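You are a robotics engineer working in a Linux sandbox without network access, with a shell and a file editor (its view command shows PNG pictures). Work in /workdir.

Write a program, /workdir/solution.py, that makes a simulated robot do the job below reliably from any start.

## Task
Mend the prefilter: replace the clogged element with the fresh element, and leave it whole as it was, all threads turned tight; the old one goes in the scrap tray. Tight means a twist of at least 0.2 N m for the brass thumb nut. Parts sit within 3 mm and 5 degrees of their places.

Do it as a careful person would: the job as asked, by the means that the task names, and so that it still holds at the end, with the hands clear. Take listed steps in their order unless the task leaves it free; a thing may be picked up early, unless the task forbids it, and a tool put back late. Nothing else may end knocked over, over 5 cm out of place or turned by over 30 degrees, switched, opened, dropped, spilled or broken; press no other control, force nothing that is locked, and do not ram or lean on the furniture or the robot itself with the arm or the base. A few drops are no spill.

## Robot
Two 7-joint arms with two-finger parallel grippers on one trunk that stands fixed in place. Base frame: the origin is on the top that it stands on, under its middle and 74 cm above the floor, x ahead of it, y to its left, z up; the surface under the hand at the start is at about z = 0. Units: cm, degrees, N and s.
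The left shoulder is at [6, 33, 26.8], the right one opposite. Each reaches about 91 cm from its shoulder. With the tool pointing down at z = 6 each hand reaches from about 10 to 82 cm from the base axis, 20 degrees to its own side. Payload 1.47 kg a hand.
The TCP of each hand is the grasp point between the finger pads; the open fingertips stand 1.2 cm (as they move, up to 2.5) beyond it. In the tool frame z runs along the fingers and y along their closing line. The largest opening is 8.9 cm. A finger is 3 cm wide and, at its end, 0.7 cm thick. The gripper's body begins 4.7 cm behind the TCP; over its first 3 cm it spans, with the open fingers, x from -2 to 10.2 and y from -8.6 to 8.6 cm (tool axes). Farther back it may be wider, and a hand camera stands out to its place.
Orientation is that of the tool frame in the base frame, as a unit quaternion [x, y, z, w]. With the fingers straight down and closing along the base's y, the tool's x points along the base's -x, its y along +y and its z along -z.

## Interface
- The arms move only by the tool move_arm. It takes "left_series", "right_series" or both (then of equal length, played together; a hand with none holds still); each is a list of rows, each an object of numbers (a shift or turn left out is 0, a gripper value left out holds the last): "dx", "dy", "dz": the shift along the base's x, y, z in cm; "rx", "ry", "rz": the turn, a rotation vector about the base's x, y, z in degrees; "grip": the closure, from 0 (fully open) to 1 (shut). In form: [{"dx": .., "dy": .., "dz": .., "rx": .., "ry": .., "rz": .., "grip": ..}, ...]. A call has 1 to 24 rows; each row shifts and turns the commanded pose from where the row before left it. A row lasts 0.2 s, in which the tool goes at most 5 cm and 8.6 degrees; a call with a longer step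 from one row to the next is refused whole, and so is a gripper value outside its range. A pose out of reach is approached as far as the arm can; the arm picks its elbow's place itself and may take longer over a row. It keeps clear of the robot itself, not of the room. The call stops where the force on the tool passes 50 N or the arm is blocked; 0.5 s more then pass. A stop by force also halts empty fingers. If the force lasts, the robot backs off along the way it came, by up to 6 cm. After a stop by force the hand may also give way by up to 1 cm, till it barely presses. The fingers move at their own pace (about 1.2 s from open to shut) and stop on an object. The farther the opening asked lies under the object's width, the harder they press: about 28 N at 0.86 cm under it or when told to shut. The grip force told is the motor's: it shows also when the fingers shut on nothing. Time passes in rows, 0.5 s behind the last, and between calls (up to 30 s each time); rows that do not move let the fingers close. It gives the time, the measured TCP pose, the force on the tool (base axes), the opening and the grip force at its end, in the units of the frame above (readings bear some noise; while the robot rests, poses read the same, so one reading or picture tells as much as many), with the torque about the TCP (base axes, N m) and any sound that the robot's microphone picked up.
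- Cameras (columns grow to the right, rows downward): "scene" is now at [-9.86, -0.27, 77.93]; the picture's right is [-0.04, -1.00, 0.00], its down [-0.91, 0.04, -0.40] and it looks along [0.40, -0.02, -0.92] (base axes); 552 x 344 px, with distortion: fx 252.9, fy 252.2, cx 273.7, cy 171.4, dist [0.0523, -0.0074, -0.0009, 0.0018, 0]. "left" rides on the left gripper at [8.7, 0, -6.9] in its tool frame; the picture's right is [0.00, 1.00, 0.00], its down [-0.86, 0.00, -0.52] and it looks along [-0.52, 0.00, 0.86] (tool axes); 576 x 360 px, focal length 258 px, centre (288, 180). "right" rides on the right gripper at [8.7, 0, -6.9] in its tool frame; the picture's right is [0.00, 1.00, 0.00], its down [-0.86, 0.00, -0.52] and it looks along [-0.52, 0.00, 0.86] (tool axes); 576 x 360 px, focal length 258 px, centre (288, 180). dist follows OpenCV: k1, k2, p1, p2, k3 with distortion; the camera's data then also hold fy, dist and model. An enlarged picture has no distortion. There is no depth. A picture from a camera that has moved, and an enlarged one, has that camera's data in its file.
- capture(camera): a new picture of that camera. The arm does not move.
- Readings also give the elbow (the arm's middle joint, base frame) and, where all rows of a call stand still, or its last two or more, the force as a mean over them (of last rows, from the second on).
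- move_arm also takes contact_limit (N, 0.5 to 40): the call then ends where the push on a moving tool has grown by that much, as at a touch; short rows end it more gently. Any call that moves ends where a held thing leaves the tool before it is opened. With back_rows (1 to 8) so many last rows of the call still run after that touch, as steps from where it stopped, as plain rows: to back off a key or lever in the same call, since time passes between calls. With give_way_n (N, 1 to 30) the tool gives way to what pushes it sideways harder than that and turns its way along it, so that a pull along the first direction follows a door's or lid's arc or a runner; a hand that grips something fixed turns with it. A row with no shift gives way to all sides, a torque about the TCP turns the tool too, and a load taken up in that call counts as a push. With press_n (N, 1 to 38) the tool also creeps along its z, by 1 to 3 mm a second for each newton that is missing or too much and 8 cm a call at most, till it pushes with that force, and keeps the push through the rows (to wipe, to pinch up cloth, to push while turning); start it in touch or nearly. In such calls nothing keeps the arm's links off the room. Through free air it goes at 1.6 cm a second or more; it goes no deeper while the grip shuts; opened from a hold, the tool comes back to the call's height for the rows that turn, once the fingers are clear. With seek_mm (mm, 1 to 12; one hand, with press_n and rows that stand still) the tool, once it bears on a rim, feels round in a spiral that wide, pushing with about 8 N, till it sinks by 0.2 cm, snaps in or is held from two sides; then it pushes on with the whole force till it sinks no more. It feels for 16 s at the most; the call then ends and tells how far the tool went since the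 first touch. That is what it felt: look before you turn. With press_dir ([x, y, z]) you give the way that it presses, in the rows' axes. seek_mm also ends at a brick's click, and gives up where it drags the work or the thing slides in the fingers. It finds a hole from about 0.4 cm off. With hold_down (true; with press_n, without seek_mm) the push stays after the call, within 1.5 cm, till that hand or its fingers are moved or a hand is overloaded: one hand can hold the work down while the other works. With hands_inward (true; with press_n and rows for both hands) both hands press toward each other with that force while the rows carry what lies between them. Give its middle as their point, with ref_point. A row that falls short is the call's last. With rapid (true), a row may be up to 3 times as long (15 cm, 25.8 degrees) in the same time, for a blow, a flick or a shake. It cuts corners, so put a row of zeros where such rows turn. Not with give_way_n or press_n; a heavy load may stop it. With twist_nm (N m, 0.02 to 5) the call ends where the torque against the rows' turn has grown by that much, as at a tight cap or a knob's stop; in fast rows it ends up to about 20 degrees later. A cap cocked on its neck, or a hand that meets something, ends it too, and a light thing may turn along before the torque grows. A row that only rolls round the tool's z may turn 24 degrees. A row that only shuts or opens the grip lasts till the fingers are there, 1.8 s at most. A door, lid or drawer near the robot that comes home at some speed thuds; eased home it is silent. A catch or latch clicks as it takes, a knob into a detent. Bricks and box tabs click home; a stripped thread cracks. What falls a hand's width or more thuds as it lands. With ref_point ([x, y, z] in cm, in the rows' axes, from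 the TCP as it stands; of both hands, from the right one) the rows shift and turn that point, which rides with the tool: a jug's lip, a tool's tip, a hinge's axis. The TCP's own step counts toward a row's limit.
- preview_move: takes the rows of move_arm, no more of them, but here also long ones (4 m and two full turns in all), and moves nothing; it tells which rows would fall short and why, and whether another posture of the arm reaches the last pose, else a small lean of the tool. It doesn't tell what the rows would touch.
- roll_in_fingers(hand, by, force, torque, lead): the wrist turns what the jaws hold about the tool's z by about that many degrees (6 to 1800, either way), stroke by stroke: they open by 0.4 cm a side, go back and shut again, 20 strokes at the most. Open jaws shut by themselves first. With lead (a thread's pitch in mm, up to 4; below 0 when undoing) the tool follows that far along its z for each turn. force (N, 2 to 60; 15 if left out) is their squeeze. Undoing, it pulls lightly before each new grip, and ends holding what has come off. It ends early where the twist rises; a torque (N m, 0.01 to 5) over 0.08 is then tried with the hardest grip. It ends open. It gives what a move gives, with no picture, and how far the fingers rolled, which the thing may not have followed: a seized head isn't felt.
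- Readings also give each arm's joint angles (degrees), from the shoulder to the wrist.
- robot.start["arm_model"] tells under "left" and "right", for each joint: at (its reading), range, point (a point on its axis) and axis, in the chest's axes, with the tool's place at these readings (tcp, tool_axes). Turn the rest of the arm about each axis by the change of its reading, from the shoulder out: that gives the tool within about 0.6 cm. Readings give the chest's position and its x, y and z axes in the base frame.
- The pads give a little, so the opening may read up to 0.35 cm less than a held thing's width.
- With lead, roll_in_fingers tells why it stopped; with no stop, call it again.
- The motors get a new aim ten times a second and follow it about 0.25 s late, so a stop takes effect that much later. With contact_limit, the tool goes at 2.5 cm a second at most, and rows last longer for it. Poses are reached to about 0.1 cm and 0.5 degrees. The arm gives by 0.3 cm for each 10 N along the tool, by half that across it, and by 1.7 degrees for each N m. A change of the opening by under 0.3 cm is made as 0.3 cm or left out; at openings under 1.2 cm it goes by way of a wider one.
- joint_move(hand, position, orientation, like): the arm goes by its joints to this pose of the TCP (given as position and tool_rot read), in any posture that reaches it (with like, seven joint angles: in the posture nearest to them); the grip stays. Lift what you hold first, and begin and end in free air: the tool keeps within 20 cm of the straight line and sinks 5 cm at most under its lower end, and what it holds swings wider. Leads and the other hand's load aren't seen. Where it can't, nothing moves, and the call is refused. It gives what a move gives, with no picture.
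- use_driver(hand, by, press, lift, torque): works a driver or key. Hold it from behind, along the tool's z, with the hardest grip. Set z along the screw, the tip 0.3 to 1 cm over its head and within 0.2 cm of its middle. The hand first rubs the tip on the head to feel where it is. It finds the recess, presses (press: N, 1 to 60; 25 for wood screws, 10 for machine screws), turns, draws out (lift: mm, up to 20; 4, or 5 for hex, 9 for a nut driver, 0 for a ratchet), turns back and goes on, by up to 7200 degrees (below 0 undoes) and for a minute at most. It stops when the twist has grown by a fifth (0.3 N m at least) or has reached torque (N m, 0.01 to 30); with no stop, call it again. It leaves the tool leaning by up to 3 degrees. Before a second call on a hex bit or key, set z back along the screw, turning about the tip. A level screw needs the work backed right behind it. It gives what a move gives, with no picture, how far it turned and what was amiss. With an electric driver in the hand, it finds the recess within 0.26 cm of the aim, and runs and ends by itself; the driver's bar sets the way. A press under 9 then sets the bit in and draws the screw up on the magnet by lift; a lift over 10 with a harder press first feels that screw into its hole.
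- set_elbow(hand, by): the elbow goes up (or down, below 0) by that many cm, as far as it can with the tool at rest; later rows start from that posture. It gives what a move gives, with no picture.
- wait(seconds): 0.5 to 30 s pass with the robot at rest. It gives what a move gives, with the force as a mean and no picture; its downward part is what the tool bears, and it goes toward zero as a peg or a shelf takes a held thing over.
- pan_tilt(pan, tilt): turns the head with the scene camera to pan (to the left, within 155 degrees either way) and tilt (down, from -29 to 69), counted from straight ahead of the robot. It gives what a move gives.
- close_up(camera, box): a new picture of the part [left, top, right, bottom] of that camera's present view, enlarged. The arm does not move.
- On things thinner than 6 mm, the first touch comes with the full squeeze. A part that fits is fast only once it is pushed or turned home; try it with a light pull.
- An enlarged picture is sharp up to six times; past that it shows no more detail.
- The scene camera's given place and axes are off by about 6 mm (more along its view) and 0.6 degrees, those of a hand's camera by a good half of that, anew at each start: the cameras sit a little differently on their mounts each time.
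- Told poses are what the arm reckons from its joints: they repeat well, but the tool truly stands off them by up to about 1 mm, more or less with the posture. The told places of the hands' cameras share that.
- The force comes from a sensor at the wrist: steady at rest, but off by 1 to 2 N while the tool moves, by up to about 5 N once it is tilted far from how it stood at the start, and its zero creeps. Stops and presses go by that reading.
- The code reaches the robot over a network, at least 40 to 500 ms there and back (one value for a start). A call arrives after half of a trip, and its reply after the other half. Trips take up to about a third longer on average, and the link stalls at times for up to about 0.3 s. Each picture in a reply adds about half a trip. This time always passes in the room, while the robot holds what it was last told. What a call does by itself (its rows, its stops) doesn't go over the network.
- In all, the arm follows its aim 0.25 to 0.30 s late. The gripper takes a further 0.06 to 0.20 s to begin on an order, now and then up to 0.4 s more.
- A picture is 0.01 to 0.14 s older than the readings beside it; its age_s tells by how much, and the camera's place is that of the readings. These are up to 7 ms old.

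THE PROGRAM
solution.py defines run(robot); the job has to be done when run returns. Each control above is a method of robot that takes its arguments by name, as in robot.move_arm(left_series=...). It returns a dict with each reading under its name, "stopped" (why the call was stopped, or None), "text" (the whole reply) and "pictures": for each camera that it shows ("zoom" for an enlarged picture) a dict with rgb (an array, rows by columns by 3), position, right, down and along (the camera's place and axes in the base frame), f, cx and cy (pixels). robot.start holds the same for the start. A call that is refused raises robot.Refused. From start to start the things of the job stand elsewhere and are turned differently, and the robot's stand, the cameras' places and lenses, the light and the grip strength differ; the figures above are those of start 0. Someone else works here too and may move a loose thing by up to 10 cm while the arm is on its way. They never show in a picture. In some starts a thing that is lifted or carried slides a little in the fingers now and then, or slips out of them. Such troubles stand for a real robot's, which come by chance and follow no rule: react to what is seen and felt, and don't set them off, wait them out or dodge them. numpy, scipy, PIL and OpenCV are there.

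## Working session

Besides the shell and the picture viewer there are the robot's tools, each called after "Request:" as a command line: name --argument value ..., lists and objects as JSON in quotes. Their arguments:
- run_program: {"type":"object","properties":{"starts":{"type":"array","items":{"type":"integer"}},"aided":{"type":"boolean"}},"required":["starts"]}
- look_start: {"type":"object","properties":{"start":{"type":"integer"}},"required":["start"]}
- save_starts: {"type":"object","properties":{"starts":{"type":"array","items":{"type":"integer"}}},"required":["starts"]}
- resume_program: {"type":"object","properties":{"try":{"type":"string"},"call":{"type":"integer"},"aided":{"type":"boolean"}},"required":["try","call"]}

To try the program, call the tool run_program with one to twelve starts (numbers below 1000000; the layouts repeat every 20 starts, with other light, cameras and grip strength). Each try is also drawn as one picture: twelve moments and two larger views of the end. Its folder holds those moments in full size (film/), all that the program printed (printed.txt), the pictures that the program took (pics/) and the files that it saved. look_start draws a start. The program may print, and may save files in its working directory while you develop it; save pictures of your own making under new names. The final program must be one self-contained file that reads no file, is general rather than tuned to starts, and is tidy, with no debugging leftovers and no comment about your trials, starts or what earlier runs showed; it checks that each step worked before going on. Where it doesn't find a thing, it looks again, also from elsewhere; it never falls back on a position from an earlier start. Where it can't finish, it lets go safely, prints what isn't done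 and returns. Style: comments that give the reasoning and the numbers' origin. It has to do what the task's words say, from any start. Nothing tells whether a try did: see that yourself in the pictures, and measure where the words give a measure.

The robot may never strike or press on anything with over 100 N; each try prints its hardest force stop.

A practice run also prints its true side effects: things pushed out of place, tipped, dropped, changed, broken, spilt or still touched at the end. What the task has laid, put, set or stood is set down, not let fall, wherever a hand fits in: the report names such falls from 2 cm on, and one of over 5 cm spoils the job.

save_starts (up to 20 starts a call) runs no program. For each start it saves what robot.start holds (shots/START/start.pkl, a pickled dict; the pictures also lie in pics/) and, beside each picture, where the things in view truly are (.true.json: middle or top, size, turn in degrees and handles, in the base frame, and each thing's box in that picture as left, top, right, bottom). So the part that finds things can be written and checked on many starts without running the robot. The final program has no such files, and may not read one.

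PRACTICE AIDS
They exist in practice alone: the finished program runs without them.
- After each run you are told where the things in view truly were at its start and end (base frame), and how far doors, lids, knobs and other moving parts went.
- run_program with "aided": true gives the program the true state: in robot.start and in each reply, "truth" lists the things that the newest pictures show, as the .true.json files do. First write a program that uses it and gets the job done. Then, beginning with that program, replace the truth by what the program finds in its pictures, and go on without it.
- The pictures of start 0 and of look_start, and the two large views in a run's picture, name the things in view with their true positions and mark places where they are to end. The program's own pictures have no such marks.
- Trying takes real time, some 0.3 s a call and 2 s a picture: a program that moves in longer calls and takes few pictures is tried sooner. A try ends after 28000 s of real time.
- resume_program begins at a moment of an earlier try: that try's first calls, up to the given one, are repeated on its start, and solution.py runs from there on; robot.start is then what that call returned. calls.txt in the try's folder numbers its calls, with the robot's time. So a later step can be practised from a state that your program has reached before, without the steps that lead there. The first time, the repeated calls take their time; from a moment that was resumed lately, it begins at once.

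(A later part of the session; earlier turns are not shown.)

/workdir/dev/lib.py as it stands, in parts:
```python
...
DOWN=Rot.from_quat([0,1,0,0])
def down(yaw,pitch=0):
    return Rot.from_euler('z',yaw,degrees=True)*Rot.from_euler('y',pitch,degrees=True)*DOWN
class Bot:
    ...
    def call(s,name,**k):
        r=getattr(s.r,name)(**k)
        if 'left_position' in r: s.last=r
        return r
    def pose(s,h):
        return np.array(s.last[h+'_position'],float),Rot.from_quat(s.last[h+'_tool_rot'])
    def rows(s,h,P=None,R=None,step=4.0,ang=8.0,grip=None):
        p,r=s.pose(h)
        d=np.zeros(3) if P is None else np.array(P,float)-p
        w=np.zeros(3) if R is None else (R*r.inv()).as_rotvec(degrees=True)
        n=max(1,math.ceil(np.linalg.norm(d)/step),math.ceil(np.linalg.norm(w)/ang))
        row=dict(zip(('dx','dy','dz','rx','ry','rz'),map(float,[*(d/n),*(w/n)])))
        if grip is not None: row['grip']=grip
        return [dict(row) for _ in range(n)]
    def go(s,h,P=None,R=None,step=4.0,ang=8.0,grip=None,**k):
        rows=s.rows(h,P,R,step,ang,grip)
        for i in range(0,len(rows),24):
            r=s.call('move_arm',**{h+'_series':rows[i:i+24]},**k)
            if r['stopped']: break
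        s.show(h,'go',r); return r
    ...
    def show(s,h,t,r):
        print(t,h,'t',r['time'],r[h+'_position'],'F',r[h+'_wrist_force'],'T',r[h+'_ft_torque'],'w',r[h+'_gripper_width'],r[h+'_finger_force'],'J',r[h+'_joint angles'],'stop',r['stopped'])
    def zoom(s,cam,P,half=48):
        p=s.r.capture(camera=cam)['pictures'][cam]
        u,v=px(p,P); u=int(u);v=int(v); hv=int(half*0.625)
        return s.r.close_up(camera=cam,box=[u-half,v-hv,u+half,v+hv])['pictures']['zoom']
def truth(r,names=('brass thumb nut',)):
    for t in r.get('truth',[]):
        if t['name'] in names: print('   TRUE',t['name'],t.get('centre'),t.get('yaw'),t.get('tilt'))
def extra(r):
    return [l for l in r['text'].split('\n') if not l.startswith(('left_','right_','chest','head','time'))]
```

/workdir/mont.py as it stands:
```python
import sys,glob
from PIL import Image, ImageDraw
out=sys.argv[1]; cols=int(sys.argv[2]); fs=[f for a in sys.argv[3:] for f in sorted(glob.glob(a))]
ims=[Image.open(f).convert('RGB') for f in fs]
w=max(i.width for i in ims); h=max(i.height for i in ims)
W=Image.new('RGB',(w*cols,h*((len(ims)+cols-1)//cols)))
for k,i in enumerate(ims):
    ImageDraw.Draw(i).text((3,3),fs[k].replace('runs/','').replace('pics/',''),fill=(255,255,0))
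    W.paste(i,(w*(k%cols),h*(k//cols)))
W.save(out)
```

```bash
cd /workdir; cat runs/007_start0/calls.txt | tail -20;  python3 mont.py pics/m.png 3 'runs/007_start0/pics/*zoom.png' 'runs/007_start0/film/0[1-5]*'
```

```text
43 70.0 s capture
44 70.4 s capture
45 71.0 s close_up
46 105.3 s roll_in_fingers
47 168.4 s roll_in_fingers
48 168.7 s capture
49 169.2 s capture
50 169.7 s close_up
51 233.6 s roll_in_fingers
52 233.9 s capture
53 234.3 s capture
54 234.8 s close_up
55 266.7 s roll_in_fingers
56 267.1 s capture
57 267.5 s capture
58 268.1 s close_up
59 269.7 s move_arm
60 270.1 s capture
61 270.5 s capture
62 271.0 s close_up
```

View /workdir/pics/m.png

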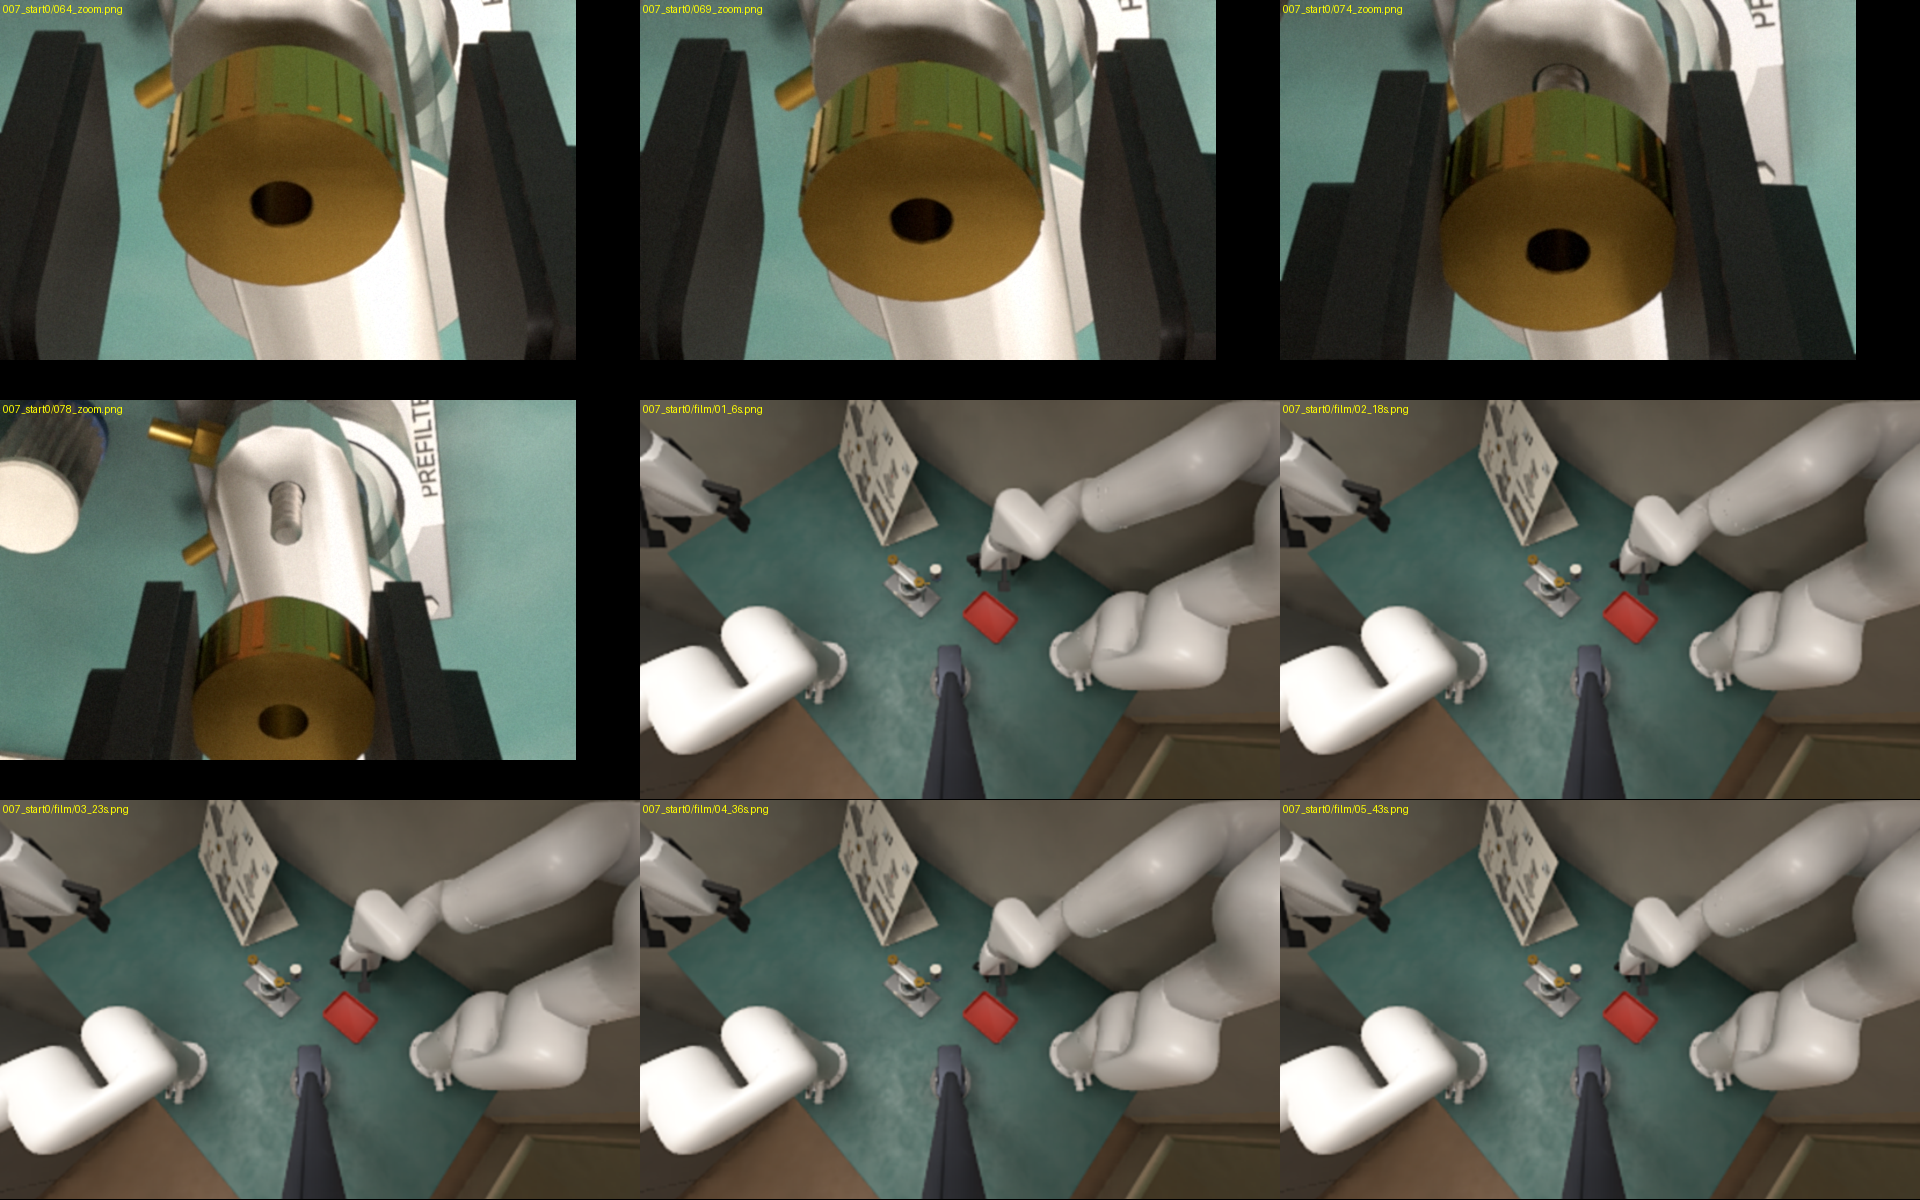

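```bash
cd /workdir; cat > dev/e1.py <<'E'
def run(robot):
    b=Bot(robot); h='right'
    r=b.call('wait',seconds=1); b.show(h,'wait',r)
    def mv(rows,tag='mv',**k):
        r=b.call('move_arm',right_series=rows,**k); b.show(h,tag,r); e=extra(r)
        if e: print('     ',e)
        print('      rot',(b.pose(h)[1]*DOWN.inv()).as_euler('zyx',degrees=True).round(2))
        return r
    for d in ((3,0,0),(-3,0,0),(0,3,0),(0,-3,0),(0.05,0,0),(0.05,0,0),(-0.05,0,0),(-0.05,0,0)):
        mv([dict(dx=d[0],dy=d[1],dz=d[2])],str(d))
        r=b.call('wait',seconds=1); b.show(h,'   wait',r)
    b.go(h,[23.12,6.87,16],step=1)
    r=mv([dict(dz=-0.1)]*20,'touch',contact_limit=3)
    truth(robot.capture(camera='right'))
    for i in range(3):
        mv([dict(rz=-20,dz=-0.0056)]*8,'cw',press_n=5)
        truth(robot.capture(camera='right'))
        mv([dict(grip=0.6)],'open')
        truth(robot.capture(camera='right'))
        mv([dict(rz=20)]*8,'back')
        mv([dict(grip=0.75)],'shut')
E
cat dev/lib.py dev/e1.py > solution.py
```

```text
(no output)
```

Request:
resume_program --try "runs/007_start0" --call 62 --aided true

```text
start 0: the program ran to its end; ended at 330 s after 38 calls; force stops 0; side effects: sf nut is still touched; picture: runs/008_start0/film.png
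truly, at the start (base frame, cm): fresh element middle [31.3, 3.0, 2.5], turned 113.0 degrees; filter cover middle [26.5, 10.2, 7.7], turned -135.0 degrees; brass thumb nut middle [29.9, 13.6, 12.3], turned -135.0 degrees; brass thumb nut middle [23.1, 6.9, 12.3], turned -135.0 degrees; clogged element middle [26.5, 10.2, 6.5], turned -135.0 degrees; scrap top [17.3, -11.7, 0.4], turned -135.0 degrees; leaflet middle [65.2, 19.3, 13.3], turned -156.0 degrees; scrap tray middle [17.3, -11.7, 1.1], turned -135.0 degrees
truly, at the end (base frame, cm): fresh element middle [31.3, 3.0, 2.5], turned 113.0 degrees; filter cover middle [26.5, 10.2, 7.7], turned -135.0 degrees; brass thumb nut middle [29.9, 13.6, 12.3], turned -135.0 degrees; brass thumb nut middle [23.1, 6.9, 12.8], turned -174.0 degrees; clogged element middle [26.5, 10.2, 6.5], turned -135.0 degrees; scrap top [17.3, -11.7, 0.4], turned -135.0 degrees; scrap tray middle [17.3, -11.7, 1.1], turned -135.0 degrees; leaflet middle [65.2, 19.3, 13.3], turned -156.0 degrees
s z of: [320.0, -20.0]"]
      rot [35.38 -0.29 -0.15]
cw right t 313.3 [23.1, 6.89, 14.62] F [-1.6, -1.4, 4.7] T [-0.04, 0.06, 0.05] w 2.52 17.6 J [33.8, -0.7, 32.8, 132.1, 0.8, 48.4, 11.0] stop None
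      ["right joints allow a turn about the tool's z of: [160.0, -180.0]"]
      rot [-124.97    0.21    0.15]
   TRUE brass thumb nut [29.9, 13.6, 12.3] -135.0 0
   TRUE brass thumb nut [23.1, 6.9, 12.8] -16.0 0
open right t 315.8 [23.09, 6.89, 14.62] F [0.6, -0.2, 0.1] T [0.02, 0.07, 0.02] w 3.51 0.0 J [33.8, -0.7, 32.8, 132.0, 0.8, 48.5, 11.2] stop None
      ["right joints allow a turn about the tool's z of: [160.0, -180.0]"]
      rot [-125.08    0.21    0.15]
   TRUE brass thumb nut [29.9, 13.6, 12.3] -135.0 0
   TRUE brass thumb nut [23.1, 6.9, 12.8] -17.0 0
back right t 318.7 [23.11, 6.82, 14.4] F [0.8, -0.3, -0.2] T [0.04, 0.1, 0.02] w 3.51 0.0 J [34.4, -0.3, 32.4, 132.0, 0.0, 48.5, -148.8] stop None
      ["right joints allow a turn about the tool's z of: [320.0, -20.0]"]
      rot [35.64 -0.11 -0.33]
shut right t 320.4 [23.08, 6.86, 14.4] F [-1.9, -0.3, 0.6] T [0.03, 0.1, -0.01] w 2.56 17.8 J [34.4, -0.2, 32.5, 131.9, 0.0, 48.5, -148.7] stop None
      ["right joints allow a turn about the tool's z of: [320.0, -20.0]"]
      rot [35.53 -0.07 -0.22]
cw right t 322.9 [23.12, 6.86, 14.35] F [-0.3, 0.6, 3.1] T [0.08, 0.16, 0.04] w 2.52 18.0 J [34.0, -0.4, 32.6, 132.3, 0.9, 47.9, 10.6] stop None
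      ["right joints allow a turn about the tool's z of: [160.0, -180.0]"]
      rot [-124.72    0.31    0.35]
   TRUE brass thumb nut [29.9, 13.6, 12.3] -135.0 0
   TRUE brass thumb nut [23.1, 6.9, 12.8] -174.0 0
open right t 325.3 [23.12, 6.86, 14.35] F [1.1, -0.3, 0.0] T [0.05, 0.15, 0.01] w 3.56 0.0 J [34.0, -0.4, 32.6, 132.3, 0.9, 47.8, 10.7] stop None
      ["right joints allow a turn about the tool's z of: [160.0, -180.0]"]
      rot [-124.72    0.31    0.35]
   TRUE brass thumb nut [29.9, 13.6, 12.3] -135.0 0
   TRUE brass thumb nut [23.1, 6.9, 12.8] -174.0 0
back right t 328.2 [23.13, 6.86, 14.07] F [1.0, 0.0, 0.0] T [-0.01, 0.14, 0.0] w 3.56 0.1 J [33.9, 0.2, 32.9, 132.1, -0.3, 47.9, -148.5] stop None
      ["right joints allow a turn about the tool's z of: [320.0, -20.0]"]
      rot [35.64 -0.07 -0.22]
shut right t 329.5 [23.11, 6.89, 14.07] F [1.3, 3.1, 0.4] T [-0.04, 0.12, 0.01] w 2.56 17.6 J [33.9, 0.1, 32.9, 132.2, -0.3, 47.8, -148.4] stop None
      ["right joints allow a turn about the tool's z of: [320.0, -20.0]"]
      rot [35.38 -0.18 -0.18]
```

```bash
cd /workdir; cat runs/008*/printed.txt | sed 's/ J \[[^]]*\]//'
```

```text
wait right t 272.9 [23.17, 6.93, 18.36] F [0.6, -0.5, -0.5] T [0.08, 0.07, 0.01] w 2.6 28.2 stop None
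(3, 0, 0) right t 274.0 [26.22, 6.92, 18.32] F [0.6, -0.9, -0.5] T [0.13, 0.07, 0.01] w 2.6 27.8 stop None
      ["right joints allow a turn about the tool's z of: [320.0, -20.0]"]
      rot [35.17 -0.14 -0.44]
   wait right t 275.9 [26.22, 6.93, 18.35] F [0.7, -0.6, -0.2] T [0.09, 0.09, 0.01] w 2.6 28.0 stop None
(-3, 0, 0) right t 277.0 [23.19, 6.88, 18.32] F [0.6, -0.4, -0.4] T [0.06, 0.09, 0.01] w 2.6 28.0 stop None
      ["right joints allow a turn about the tool's z of: [360.0, -20.0]"]
      rot [35.17 -0.25 -0.4 ]
   wait right t 278.8 [23.22, 6.89, 18.33] F [0.9, -0.5, -0.3] T [0.08, 0.12, 0.01] w 2.6 27.8 stop None
(0, 3, 0) right t 279.9 [23.17, 9.99, 18.38] F [0.3, 0.0, -0.7] T [0.01, 0.03, 0.01] w 2.6 27.8 stop None
      ["right joints allow a turn about the tool's z of: [320.0, -30.0]"]
      rot [35.17 -0.14 -0.44]
   wait right t 281.7 [23.18, 9.96, 18.36] F [1.1, -0.6, -0.3] T [0.09, 0.15, 0.01] w 2.6 28.2 stop None
(0, -3, 0) right t 282.8 [23.19, 6.97, 18.36] F [0.7, -0.3, -0.1] T [0.04, 0.1, 0.01] w 2.6 27.9 stop None
      ["right joints allow a turn about the tool's z of: [360.0, -20.0]"]
      rot [35.17 -0.21 -0.29]
   wait right t 284.7 [23.19, 6.99, 18.35] F [0.5, -0.4, -0.4] T [0.06, 0.06, 0.02] w 2.6 27.8 stop None
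(0.05, 0, 0) right t 285.7 [23.27, 6.99, 18.34] F [0.4, -0.2, -0.2] T [0.03, 0.05, 0.01] w 2.6 27.5 stop None
      ["right joints allow a turn about the tool's z of: [360.0, -20.0]"]
      rot [35.17 -0.14 -0.44]
   wait right t 287.6 [23.26, 6.99, 18.34] F [0.5, -0.3, -0.2] T [0.04, 0.06, 0.02] w 2.6 28.0 stop None
(0.05, 0, 0) right t 288.6 [23.26, 6.99, 18.34] F [0.5, -0.3, -0.2] T [0.04, 0.07, 0.02] w 2.6 27.2 stop None
      ["right joints allow a turn about the tool's z of: [360.0, -20.0]"]
      rot [35.17 -0.14 -0.44]
   wait right t 290.5 [23.26, 6.99, 18.34] F [0.6, -0.2, -0.3] T [0.03, 0.07, 0.01] w 2.6 27.9 stop None
(-0.05, 0, 0) right t 291.6 [23.26, 6.99, 18.34] F [0.6, -0.3, -0.4] T [0.05, 0.08, 0.01] w 2.6 28.0 stop None
      ["right joints allow a turn about the tool's z of: [360.0, -20.0]"]
      rot [35.17 -0.14 -0.44]
   wait right t 293.4 [23.26, 6.99, 18.34] F [0.5, -0.3, -0.2] T [0.04, 0.06, 0.01] w 2.6 27.8 stop None
(-0.05, 0, 0) right t 294.6 [23.17, 6.98, 18.34] F [0.6, -0.5, -0.3] T [0.06, 0.09, 0.01] w 2.6 27.8 stop None
      ["right joints allow a turn about the tool's z of: [360.0, -20.0]"]
      rot [35.17 -0.14 -0.44]
   wait right t 296.5 [23.18, 6.98, 18.34] F [0.6, -0.2, -0.3] T [0.03, 0.07, 0.01] w 2.6 28.0 stop None
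go right t 298.0 [23.07, 6.78, 16.03] F [0.9, -0.4, -0.2] T [0.05, 0.12, 0.01] w 2.6 28.0 stop None
touch right t 301.1 [23.16, 6.88, 15.04] F [0.8, 0.9, -0.6] T [0.07, 0.09, 0.02] w 2.6 28.1 stop stopped in row 12 (right hand): the force on the tool changed by as much as was asked; the commanded pose now lies on the row's line, as far along as the tool got
      ["right joints allow a turn about the tool's z of: [320.0, -20.0]", "stopped in row 12 (right hand): the force on the tool changed by as much as was asked; the commanded pose now lies on the row's line, as far along as the tool got"]
      rot [35.17 -0.14 -0.44]
   TRUE brass thumb nut [29.9, 13.6, 12.3] -135.0 0
   TRUE brass thumb nut [23.1, 6.8, 13.1] -55.0 0
cw right t 304.1 [23.05, 6.81, 14.79] F [-0.6, -0.4, 2.9] T [0.03, 0.11, 0.04] w 2.6 27.9 stop None
      ["right joints allow a turn about the tool's z of: [160.0, -180.0]"]
      rot [-124.97    0.36    0.2 ]
   TRUE brass thumb nut [29.9, 13.6, 12.3] -135.0 0
   TRUE brass thumb nut [23.1, 6.9, 12.9] 145.0 0
open right t 306.1 [23.09, 6.86, 14.69] F [0.6, -0.5, 0.4] T [0.06, 0.08, 0.02] w 3.56 0.1 stop None
      ["right joints allow a turn about the tool's z of: [160.0, -180.0]"]
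      rot [-124.97    0.36    0.2 ]
   TRUE brass thumb nut [29.9, 13.6, 12.3] -135.0 0
   TRUE brass thumb nut [23.1, 6.9, 12.9] 144.0 0
back right t 309.1 [23.13, 6.82, 14.66] F [0.7, -0.5, -0.1] T [0.07, 0.09, 0.01] w 3.56 0.1 stop None
      ["right joints allow a turn about the tool's z of: [320.0, -20.0]"]
      rot [35.53 -0.25 -0.4 ]
shut right t 310.8 [23.08, 6.88, 14.68] F [0.8, 3.1, -0.3] T [0.01, 0.12, 0.04] w 2.52 18.1 stop None
      ["right joints allow a turn about the tool's z of: [320.0, -20.0]"]
      rot [35.38 -0.29 -0.15]
cw right t 313.3 [23.1, 6.89, 14.62] F [-1.6, -1.4, 4.7] T [-0.04, 0.06, 0.05] w 2.52 17.6 stop None
      ["right joints allow a turn about the tool's z of: [160.0, -180.0]"]
      rot [-124.97    0.21    0.15]
   TRUE brass thumb nut [29.9, 13.6, 12.3] -135.0 0
   TRUE brass thumb nut [23.1, 6.9, 12.8] -16.0 0
open right t 315.8 [23.09, 6.89, 14.62] F [0.6, -0.2, 0.1] T [0.02, 0.07, 0.02] w 3.51 0.0 stop None
      ["right joints allow a turn about the tool's z of: [160.0, -180.0]"]
      rot [-125.08    0.21    0.15]
   TRUE brass thumb nut [29.9, 13.6, 12.3] -135.0 0
   TRUE brass thumb nut [23.1, 6.9, 12.8] -17.0 0
back right t 318.7 [23.11, 6.82, 14.4] F [0.8, -0.3, -0.2] T [0.04, 0.1, 0.02] w 3.51 0.0 stop None
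      ["right joints allow a turn about the tool's z of: [320.0, -20.0]"]
      rot [35.64 -0.11 -0.33]
shut right t 320.4 [23.08, 6.86, 14.4] F [-1.9, -0.3, 0.6] T [0.03, 0.1, -0.01] w 2.56 17.8 stop None
      ["right joints allow a turn about the tool's z of: [320.0, -20.0]"]
      rot [35.53 -0.07 -0.22]
cw right t 322.9 [23.12, 6.86, 14.35] F [-0.3, 0.6, 3.1] T [0.08, 0.16, 0.04] w 2.52 18.0 stop None
      ["right joints allow a turn about the tool's z of: [160.0, -180.0]"]
      rot [-124.72    0.31    0.35]
   TRUE brass thumb nut [29.9, 13.6, 12.3] -135.0 0
   TRUE brass thumb nut [23.1, 6.9, 12.8] -174.0 0
open right t 325.3 [23.12, 6.86, 14.35] F [1.1, -0.3, 0.0] T [0.05, 0.15, 0.01] w 3.56 0.0 stop None
      ["right joints allow a turn about the tool's z of: [160.0, -180.0]"]
      rot [-124.72    0.31    0.35]
   TRUE brass thumb nut [29.9, 13.6, 12.3] -135.0 0
   TRUE brass thumb nut [23.1, 6.9, 12.8] -174.0 0
back right t 328.2 [23.13, 6.86, 14.07] F [1.0, 0.0, 0.0] T [-0.01, 0.14, 0.0] w 3.56 0.1 stop None
      ["right joints allow a turn about the tool's z of: [320.0, -20.0]"]
      rot [35.64 -0.07 -0.22]
shut right t 329.5 [23.11, 6.89, 14.07] F [1.3, 3.1, 0.4] T [-0.04, 0.12, 0.01] w 2.56 17.6 stop None
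      ["right joints allow a turn about the tool's z of: [320.0, -20.0]"]
      rot [35.38 -0.18 -0.18]
```

```bash
cd /workdir; cat > dev/lib2.py <<'E'
class Arm:
    def __init__(s,b,h):
        s.b=b; s.h=h; s.p,R=b.pose(h); s.R=R
    def rd(s,k): return np.array(s.b.last[s.h+'_'+k],float)
    def run(s,rows,tag='',**k):
        p0=s.p.copy()
        for i in range(0,len(rows),24):
            part=rows[i:i+24]
            r=s.b.call('move_arm',**{s.h+'_series':part},**k)
            for q in part:
                s.p=s.p+[q.get('dx',0),q.get('dy',0),q.get('dz',0)]
                s.R=Rot.from_rotvec([q.get('rx',0),q.get('ry',0),q.get('rz',0)],degrees=True)*s.R
            if r['stopped']:
                m,R=s.b.pose(s.h); d=s.p-p0
                if np.linalg.norm(d)>1e-6:
                    d/=np.linalg.norm(d); s.p=p0+d*((m-p0)@d)
                if 'twist_nm' in k: s.R=down((R*DOWN.inv()).as_euler('zyx',degrees=True)[0])
                break
        s.say(tag,r); return r
    def say(s,tag,r):
        h=s.h
        e=[x for x in extra(r) if 'joints allow' not in x]
        print(f"{tag:8s} t{r['time']} cmd{s.p.round(2)} m{r[h+'_position']} e{(s.b.pose(h)[1]*DOWN.inv()).as_euler('zyx',degrees=True).round(1)} F{r[h+'_wrist_force']} T{r[h+'_ft_torque']} w{r[h+'_gripper_width']} g{r[h+'_finger_force']}",[x[:90] for x in e] or '')
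    def go(s,P=None,R=None,step=4.,ang=8.,grip=None,tag='go',**k):
        d=np.zeros(3) if P is None else np.array(P,float)-s.p
        w=np.zeros(3) if R is None else (R*s.R.inv()).as_rotvec(degrees=True)
        n=max(1,math.ceil(np.linalg.norm(d)/step),math.ceil(np.linalg.norm(w)/ang))
        row=dict(zip(('dx','dy','dz','rx','ry','rz'),map(float,[*(d/n),*(w/n)])))
        if grip is not None: row['grip']=grip
        return s.run([dict(row) for _ in range(n)],tag,**k)
    def dz(s,d,step=1,**k): return s.go(s.p+[0,0,d],step=step,**k)
    def grip(s,w): return s.run([{'grip':G(w)}],'grip')
    def wait(s,t=0.6):
        r=s.b.call('wait',seconds=t); s.say('wait',r); return r
def G(w): return float(np.clip(1-w/8.88,0,1))
ALL=('brass thumb nut','filter cover','clogged element','fresh element')
E
cat > dev/e1.py <<'E'
def undo(a,robot,xy):
    a.go([*xy,20],down(-125),grip=G(3.7))
    a.go([*xy,14.4],step=2)
    a.grip(0); a.wait()
    for i in range(5): a.run([dict(rz=2)],'break')
    a.run([dict(rz=150/7,dz=0.1*160/360/7)]*7,'turn')
    for i in range(20):
        a.run([dict(grip=G(3.4))]+[dict(rz=-160/7)]*7+[dict(grip=G(2.2))]+[dict(rz=160/7,dz=0.1*160/360/7)]*7,'stroke')
        if i>=10:
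            r=a.dz(0.3,step=0.1,tag='pull')
            if r['right_wrist_force'][2]>-2.5: break
            a.dz(-0.3)
    a.dz(3)
    truth(robot.capture(camera='right'))
def put(a,robot,xy,z):
    a.go([*xy,a.p[2]]); a.go([*xy,z+0.8]); a.dz(-1.5,step=0.1,contact_limit=3,tag='touch'); a.wait()
def run(robot):
    b=Bot(robot); L=Arm(b,'left'); a=Arm(b,'right')
    L.go([30,45,30])
    N=[(23.1,6.85),(29.9,13.64)]; C=(26.5,10.245)
    a.go([*N[0],30])
    undo(a,robot,N[0]); a.go(R=down(-45)); put(a,robot,(17,17),3); a.grip(4); a.dz(18,step=4)
    undo(a,robot,N[1]); a.go(R=down(-45)); put(a,robot,(21,22),3); a.grip(4); a.dz(18,step=4)
    a.go([*C,22],down(-45)); a.grip(8.8)
    b.zoom('right',[*C,11],110)
    a.go([*C,22],down(45));b.zoom('right',[*C,11],110)
    a.grip(5)
    a.go([*C,12.7],step=2)
    b.zoom('right',[*C,11],140)
    a.grip(0); a.wait()
    for i in range(8): a.dz(0.2,tag='lift')
    a.dz(9,step=1)
    truth(robot.capture(camera='right'),ALL)
    b.zoom('scene',[*C,10],46)
E
cat dev/lib.py dev/lib2.py dev/e1.py > solution.py
```

```text
(no output)
```

Request:
run_program --starts '[0]' --aided true

```text
start 0: the program ran to its end; ended at 258 s after 101 calls; force stops 0; side effects: sf cover is still touched; picture: runs/009_start0/film.png
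truly, at the start (base frame, cm): fresh element middle [31.3, 3.0, 2.5], turned 113.0 degrees; filter cover middle [26.5, 10.2, 7.7], turned -135.0 degrees; brass thumb nut middle [29.9, 13.6, 12.3], turned -135.0 degrees; brass thumb nut middle [23.1, 6.9, 12.3], turned -135.0 degrees; clogged element middle [26.5, 10.2, 6.5], turned -135.0 degrees; scrap top [17.3, -11.7, 0.4], turned -135.0 degrees; leaflet middle [65.2, 19.3, 13.3], turned -156.0 degrees; scrap tray middle [17.3, -11.7, 1.1], turned -135.0 degrees
truly, at the end (base frame, cm): fresh element middle [31.3, 3.0, 2.5], turned 113.0 degrees; filter cover middle [26.6, 10.2, 18.3], turned -135.0 degrees; brass thumb nut middle [21.1, 21.9, 0.9], turned -138.0 degrees; brass thumb nut middle [17.1, 17.0, 0.9], turned -138.0 degrees; clogged element middle [26.5, 10.2, 6.5], turned -135.0 degrees; scrap top [17.3, -11.7, 0.4], turned -135.0 degrees; scrap tray middle [17.3, -11.7, 1.1], turned -135.0 degrees; leaflet middle [65.2, 19.3, 13.3], turned -156.0 degrees
 0.5] T[0.05, 0.06, 0.02] w4.0 g0.1 
go       t228.4 cmd[21.   22.   21.42] m[20.99, 21.92, 21.37] e[-44.9   0.1   0. ] F[1.1, -0.1, 0.1] T[0.01, 0.15, 0.01] w4.0 g0.1 
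go       t230.1 cmd[26.5  10.24 22.  ] m[26.49, 10.15, 21.9] e[-44.9   0.1   0.1] F[0.4, -0.3, 0.2] T[0.05, 0.04, 0.01] w4.0 g0.2 
grip     t232.0 cmd[26.5  10.24 22.  ] m[26.54, 10.23, 22.01] e[-44.9   0.1   0. ] F[0.3, -0.5, 0.2] T[0.07, 0.03, 0.01] w8.81 g0.0 
go       t236.1 cmd[26.5  10.24 22.  ] m[26.53, 10.23, 21.99] e[45.3  0.1  0.1] F[0.8, -0.4, 0.5] T[0.06, 0.11, 0.01] w8.81 g0.0 
grip     t238.9 cmd[26.5  10.24 22.  ] m[26.54, 10.24, 21.99] e[45.   0.1  0.1] F[0.8, -0.2, 0.4] T[0.03, 0.1, 0.02] w5.0 g0.0 
go       t240.7 cmd[26.5  10.24 12.7 ] m[26.48, 10.17, 12.63] e[45.   0.1  0.1] F[0.5, -0.2, 0.3] T[0.02, 0.06, 0.01] w5.0 g0.0 
grip     t243.3 cmd[26.5  10.24 12.7 ] m[26.49, 10.2, 12.72] e[45.   0.   0.1] F[0.4, -0.1, 1.5] T[0.08, 0.01, 0.01] w2.8 g27.5 
wait     t244.8 cmd[26.5  10.24 12.7 ] m[26.49, 10.19, 12.72] e[45.   0.   0.1] F[0.6, 0.4, 1.8] T[0.06, 0.01, 0.03] w2.8 g28.3 
lift     t245.9 cmd[26.5  10.24 12.9 ] m[26.48, 10.14, 12.71] e[45.   0.1  0.1] F[0.6, -0.2, -1.4] T[0.02, 0.09, 0.01] w2.8 g28.5 
lift     t247.1 cmd[26.5  10.24 13.1 ] m[26.49, 10.21, 13.05] e[45.   0.   0.1] F[0.6, -0.4, -1.8] T[0.05, 0.08, 0.01] w2.8 g28.2 
lift     t248.2 cmd[26.5  10.24 13.3 ] m[26.5, 10.18, 13.18] e[45.   0.1  0.1] F[0.5, -0.4, -1.7] T[0.05, 0.07, 0.01] w2.8 g28.2 
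lift     t249.2 cmd[26.5  10.24 13.5 ] m[26.48, 10.18, 13.43] e[45.   0.   0.1] F[0.6, -0.6, -1.8] T[0.09, 0.08, 0.01] w2.8 g28.0 
lift     t250.3 cmd[26.5  10.24 13.7 ] m[26.5, 10.27, 13.6] e[45.   0.1  0.1] F[0.8, -0.5, -1.3] T[0.08, 0.12, 0.0] w2.8 g27.7 
lift     t251.4 cmd[26.5  10.24 13.9 ] m[26.48, 10.15, 13.82] e[45.   0.1  0.1] F[0.9, -1.1, -1.6] T[0.13, 0.15, 0.0] w2.8 g27.6 
lift     t252.6 cmd[26.5  10.24 14.1 ] m[26.51, 10.19, 14.04] e[45.   0.1  0.1] F[0.7, -0.7, -1.8] T[0.09, 0.08, 0.01] w2.8 g27.8 
lift     t253.6 cmd[26.5  10.24 14.3 ] m[26.51, 10.19, 14.26] e[45.   0.1  0.1] F[0.6, -0.3, -1.7] T[0.04, 0.07, 0.01] w2.8 g28.3 
go       t256.3 cmd[26.5  10.24 23.3 ] m[26.53, 10.19, 23.25] e[45.   0.1  0.1] F[0.7, -0.3, -1.8] T[0.05, 0.1, 0.01] w2.8 g28.1 
   TRUE fresh element [31.3, 3.0, 2.5] 113.0 0
   TRUE filter cover [26.6, 10.2, 18.2] -135.0 0
   TRUE brass thumb nut [21.1, 21.9, 0.9] -138.0 0
   TRUE brass thumb nut [17.1, 17.0, 0.9] -138.0 0
   TRUE clogged element [26.5, 10.2, 6.5] -135.0 0
```

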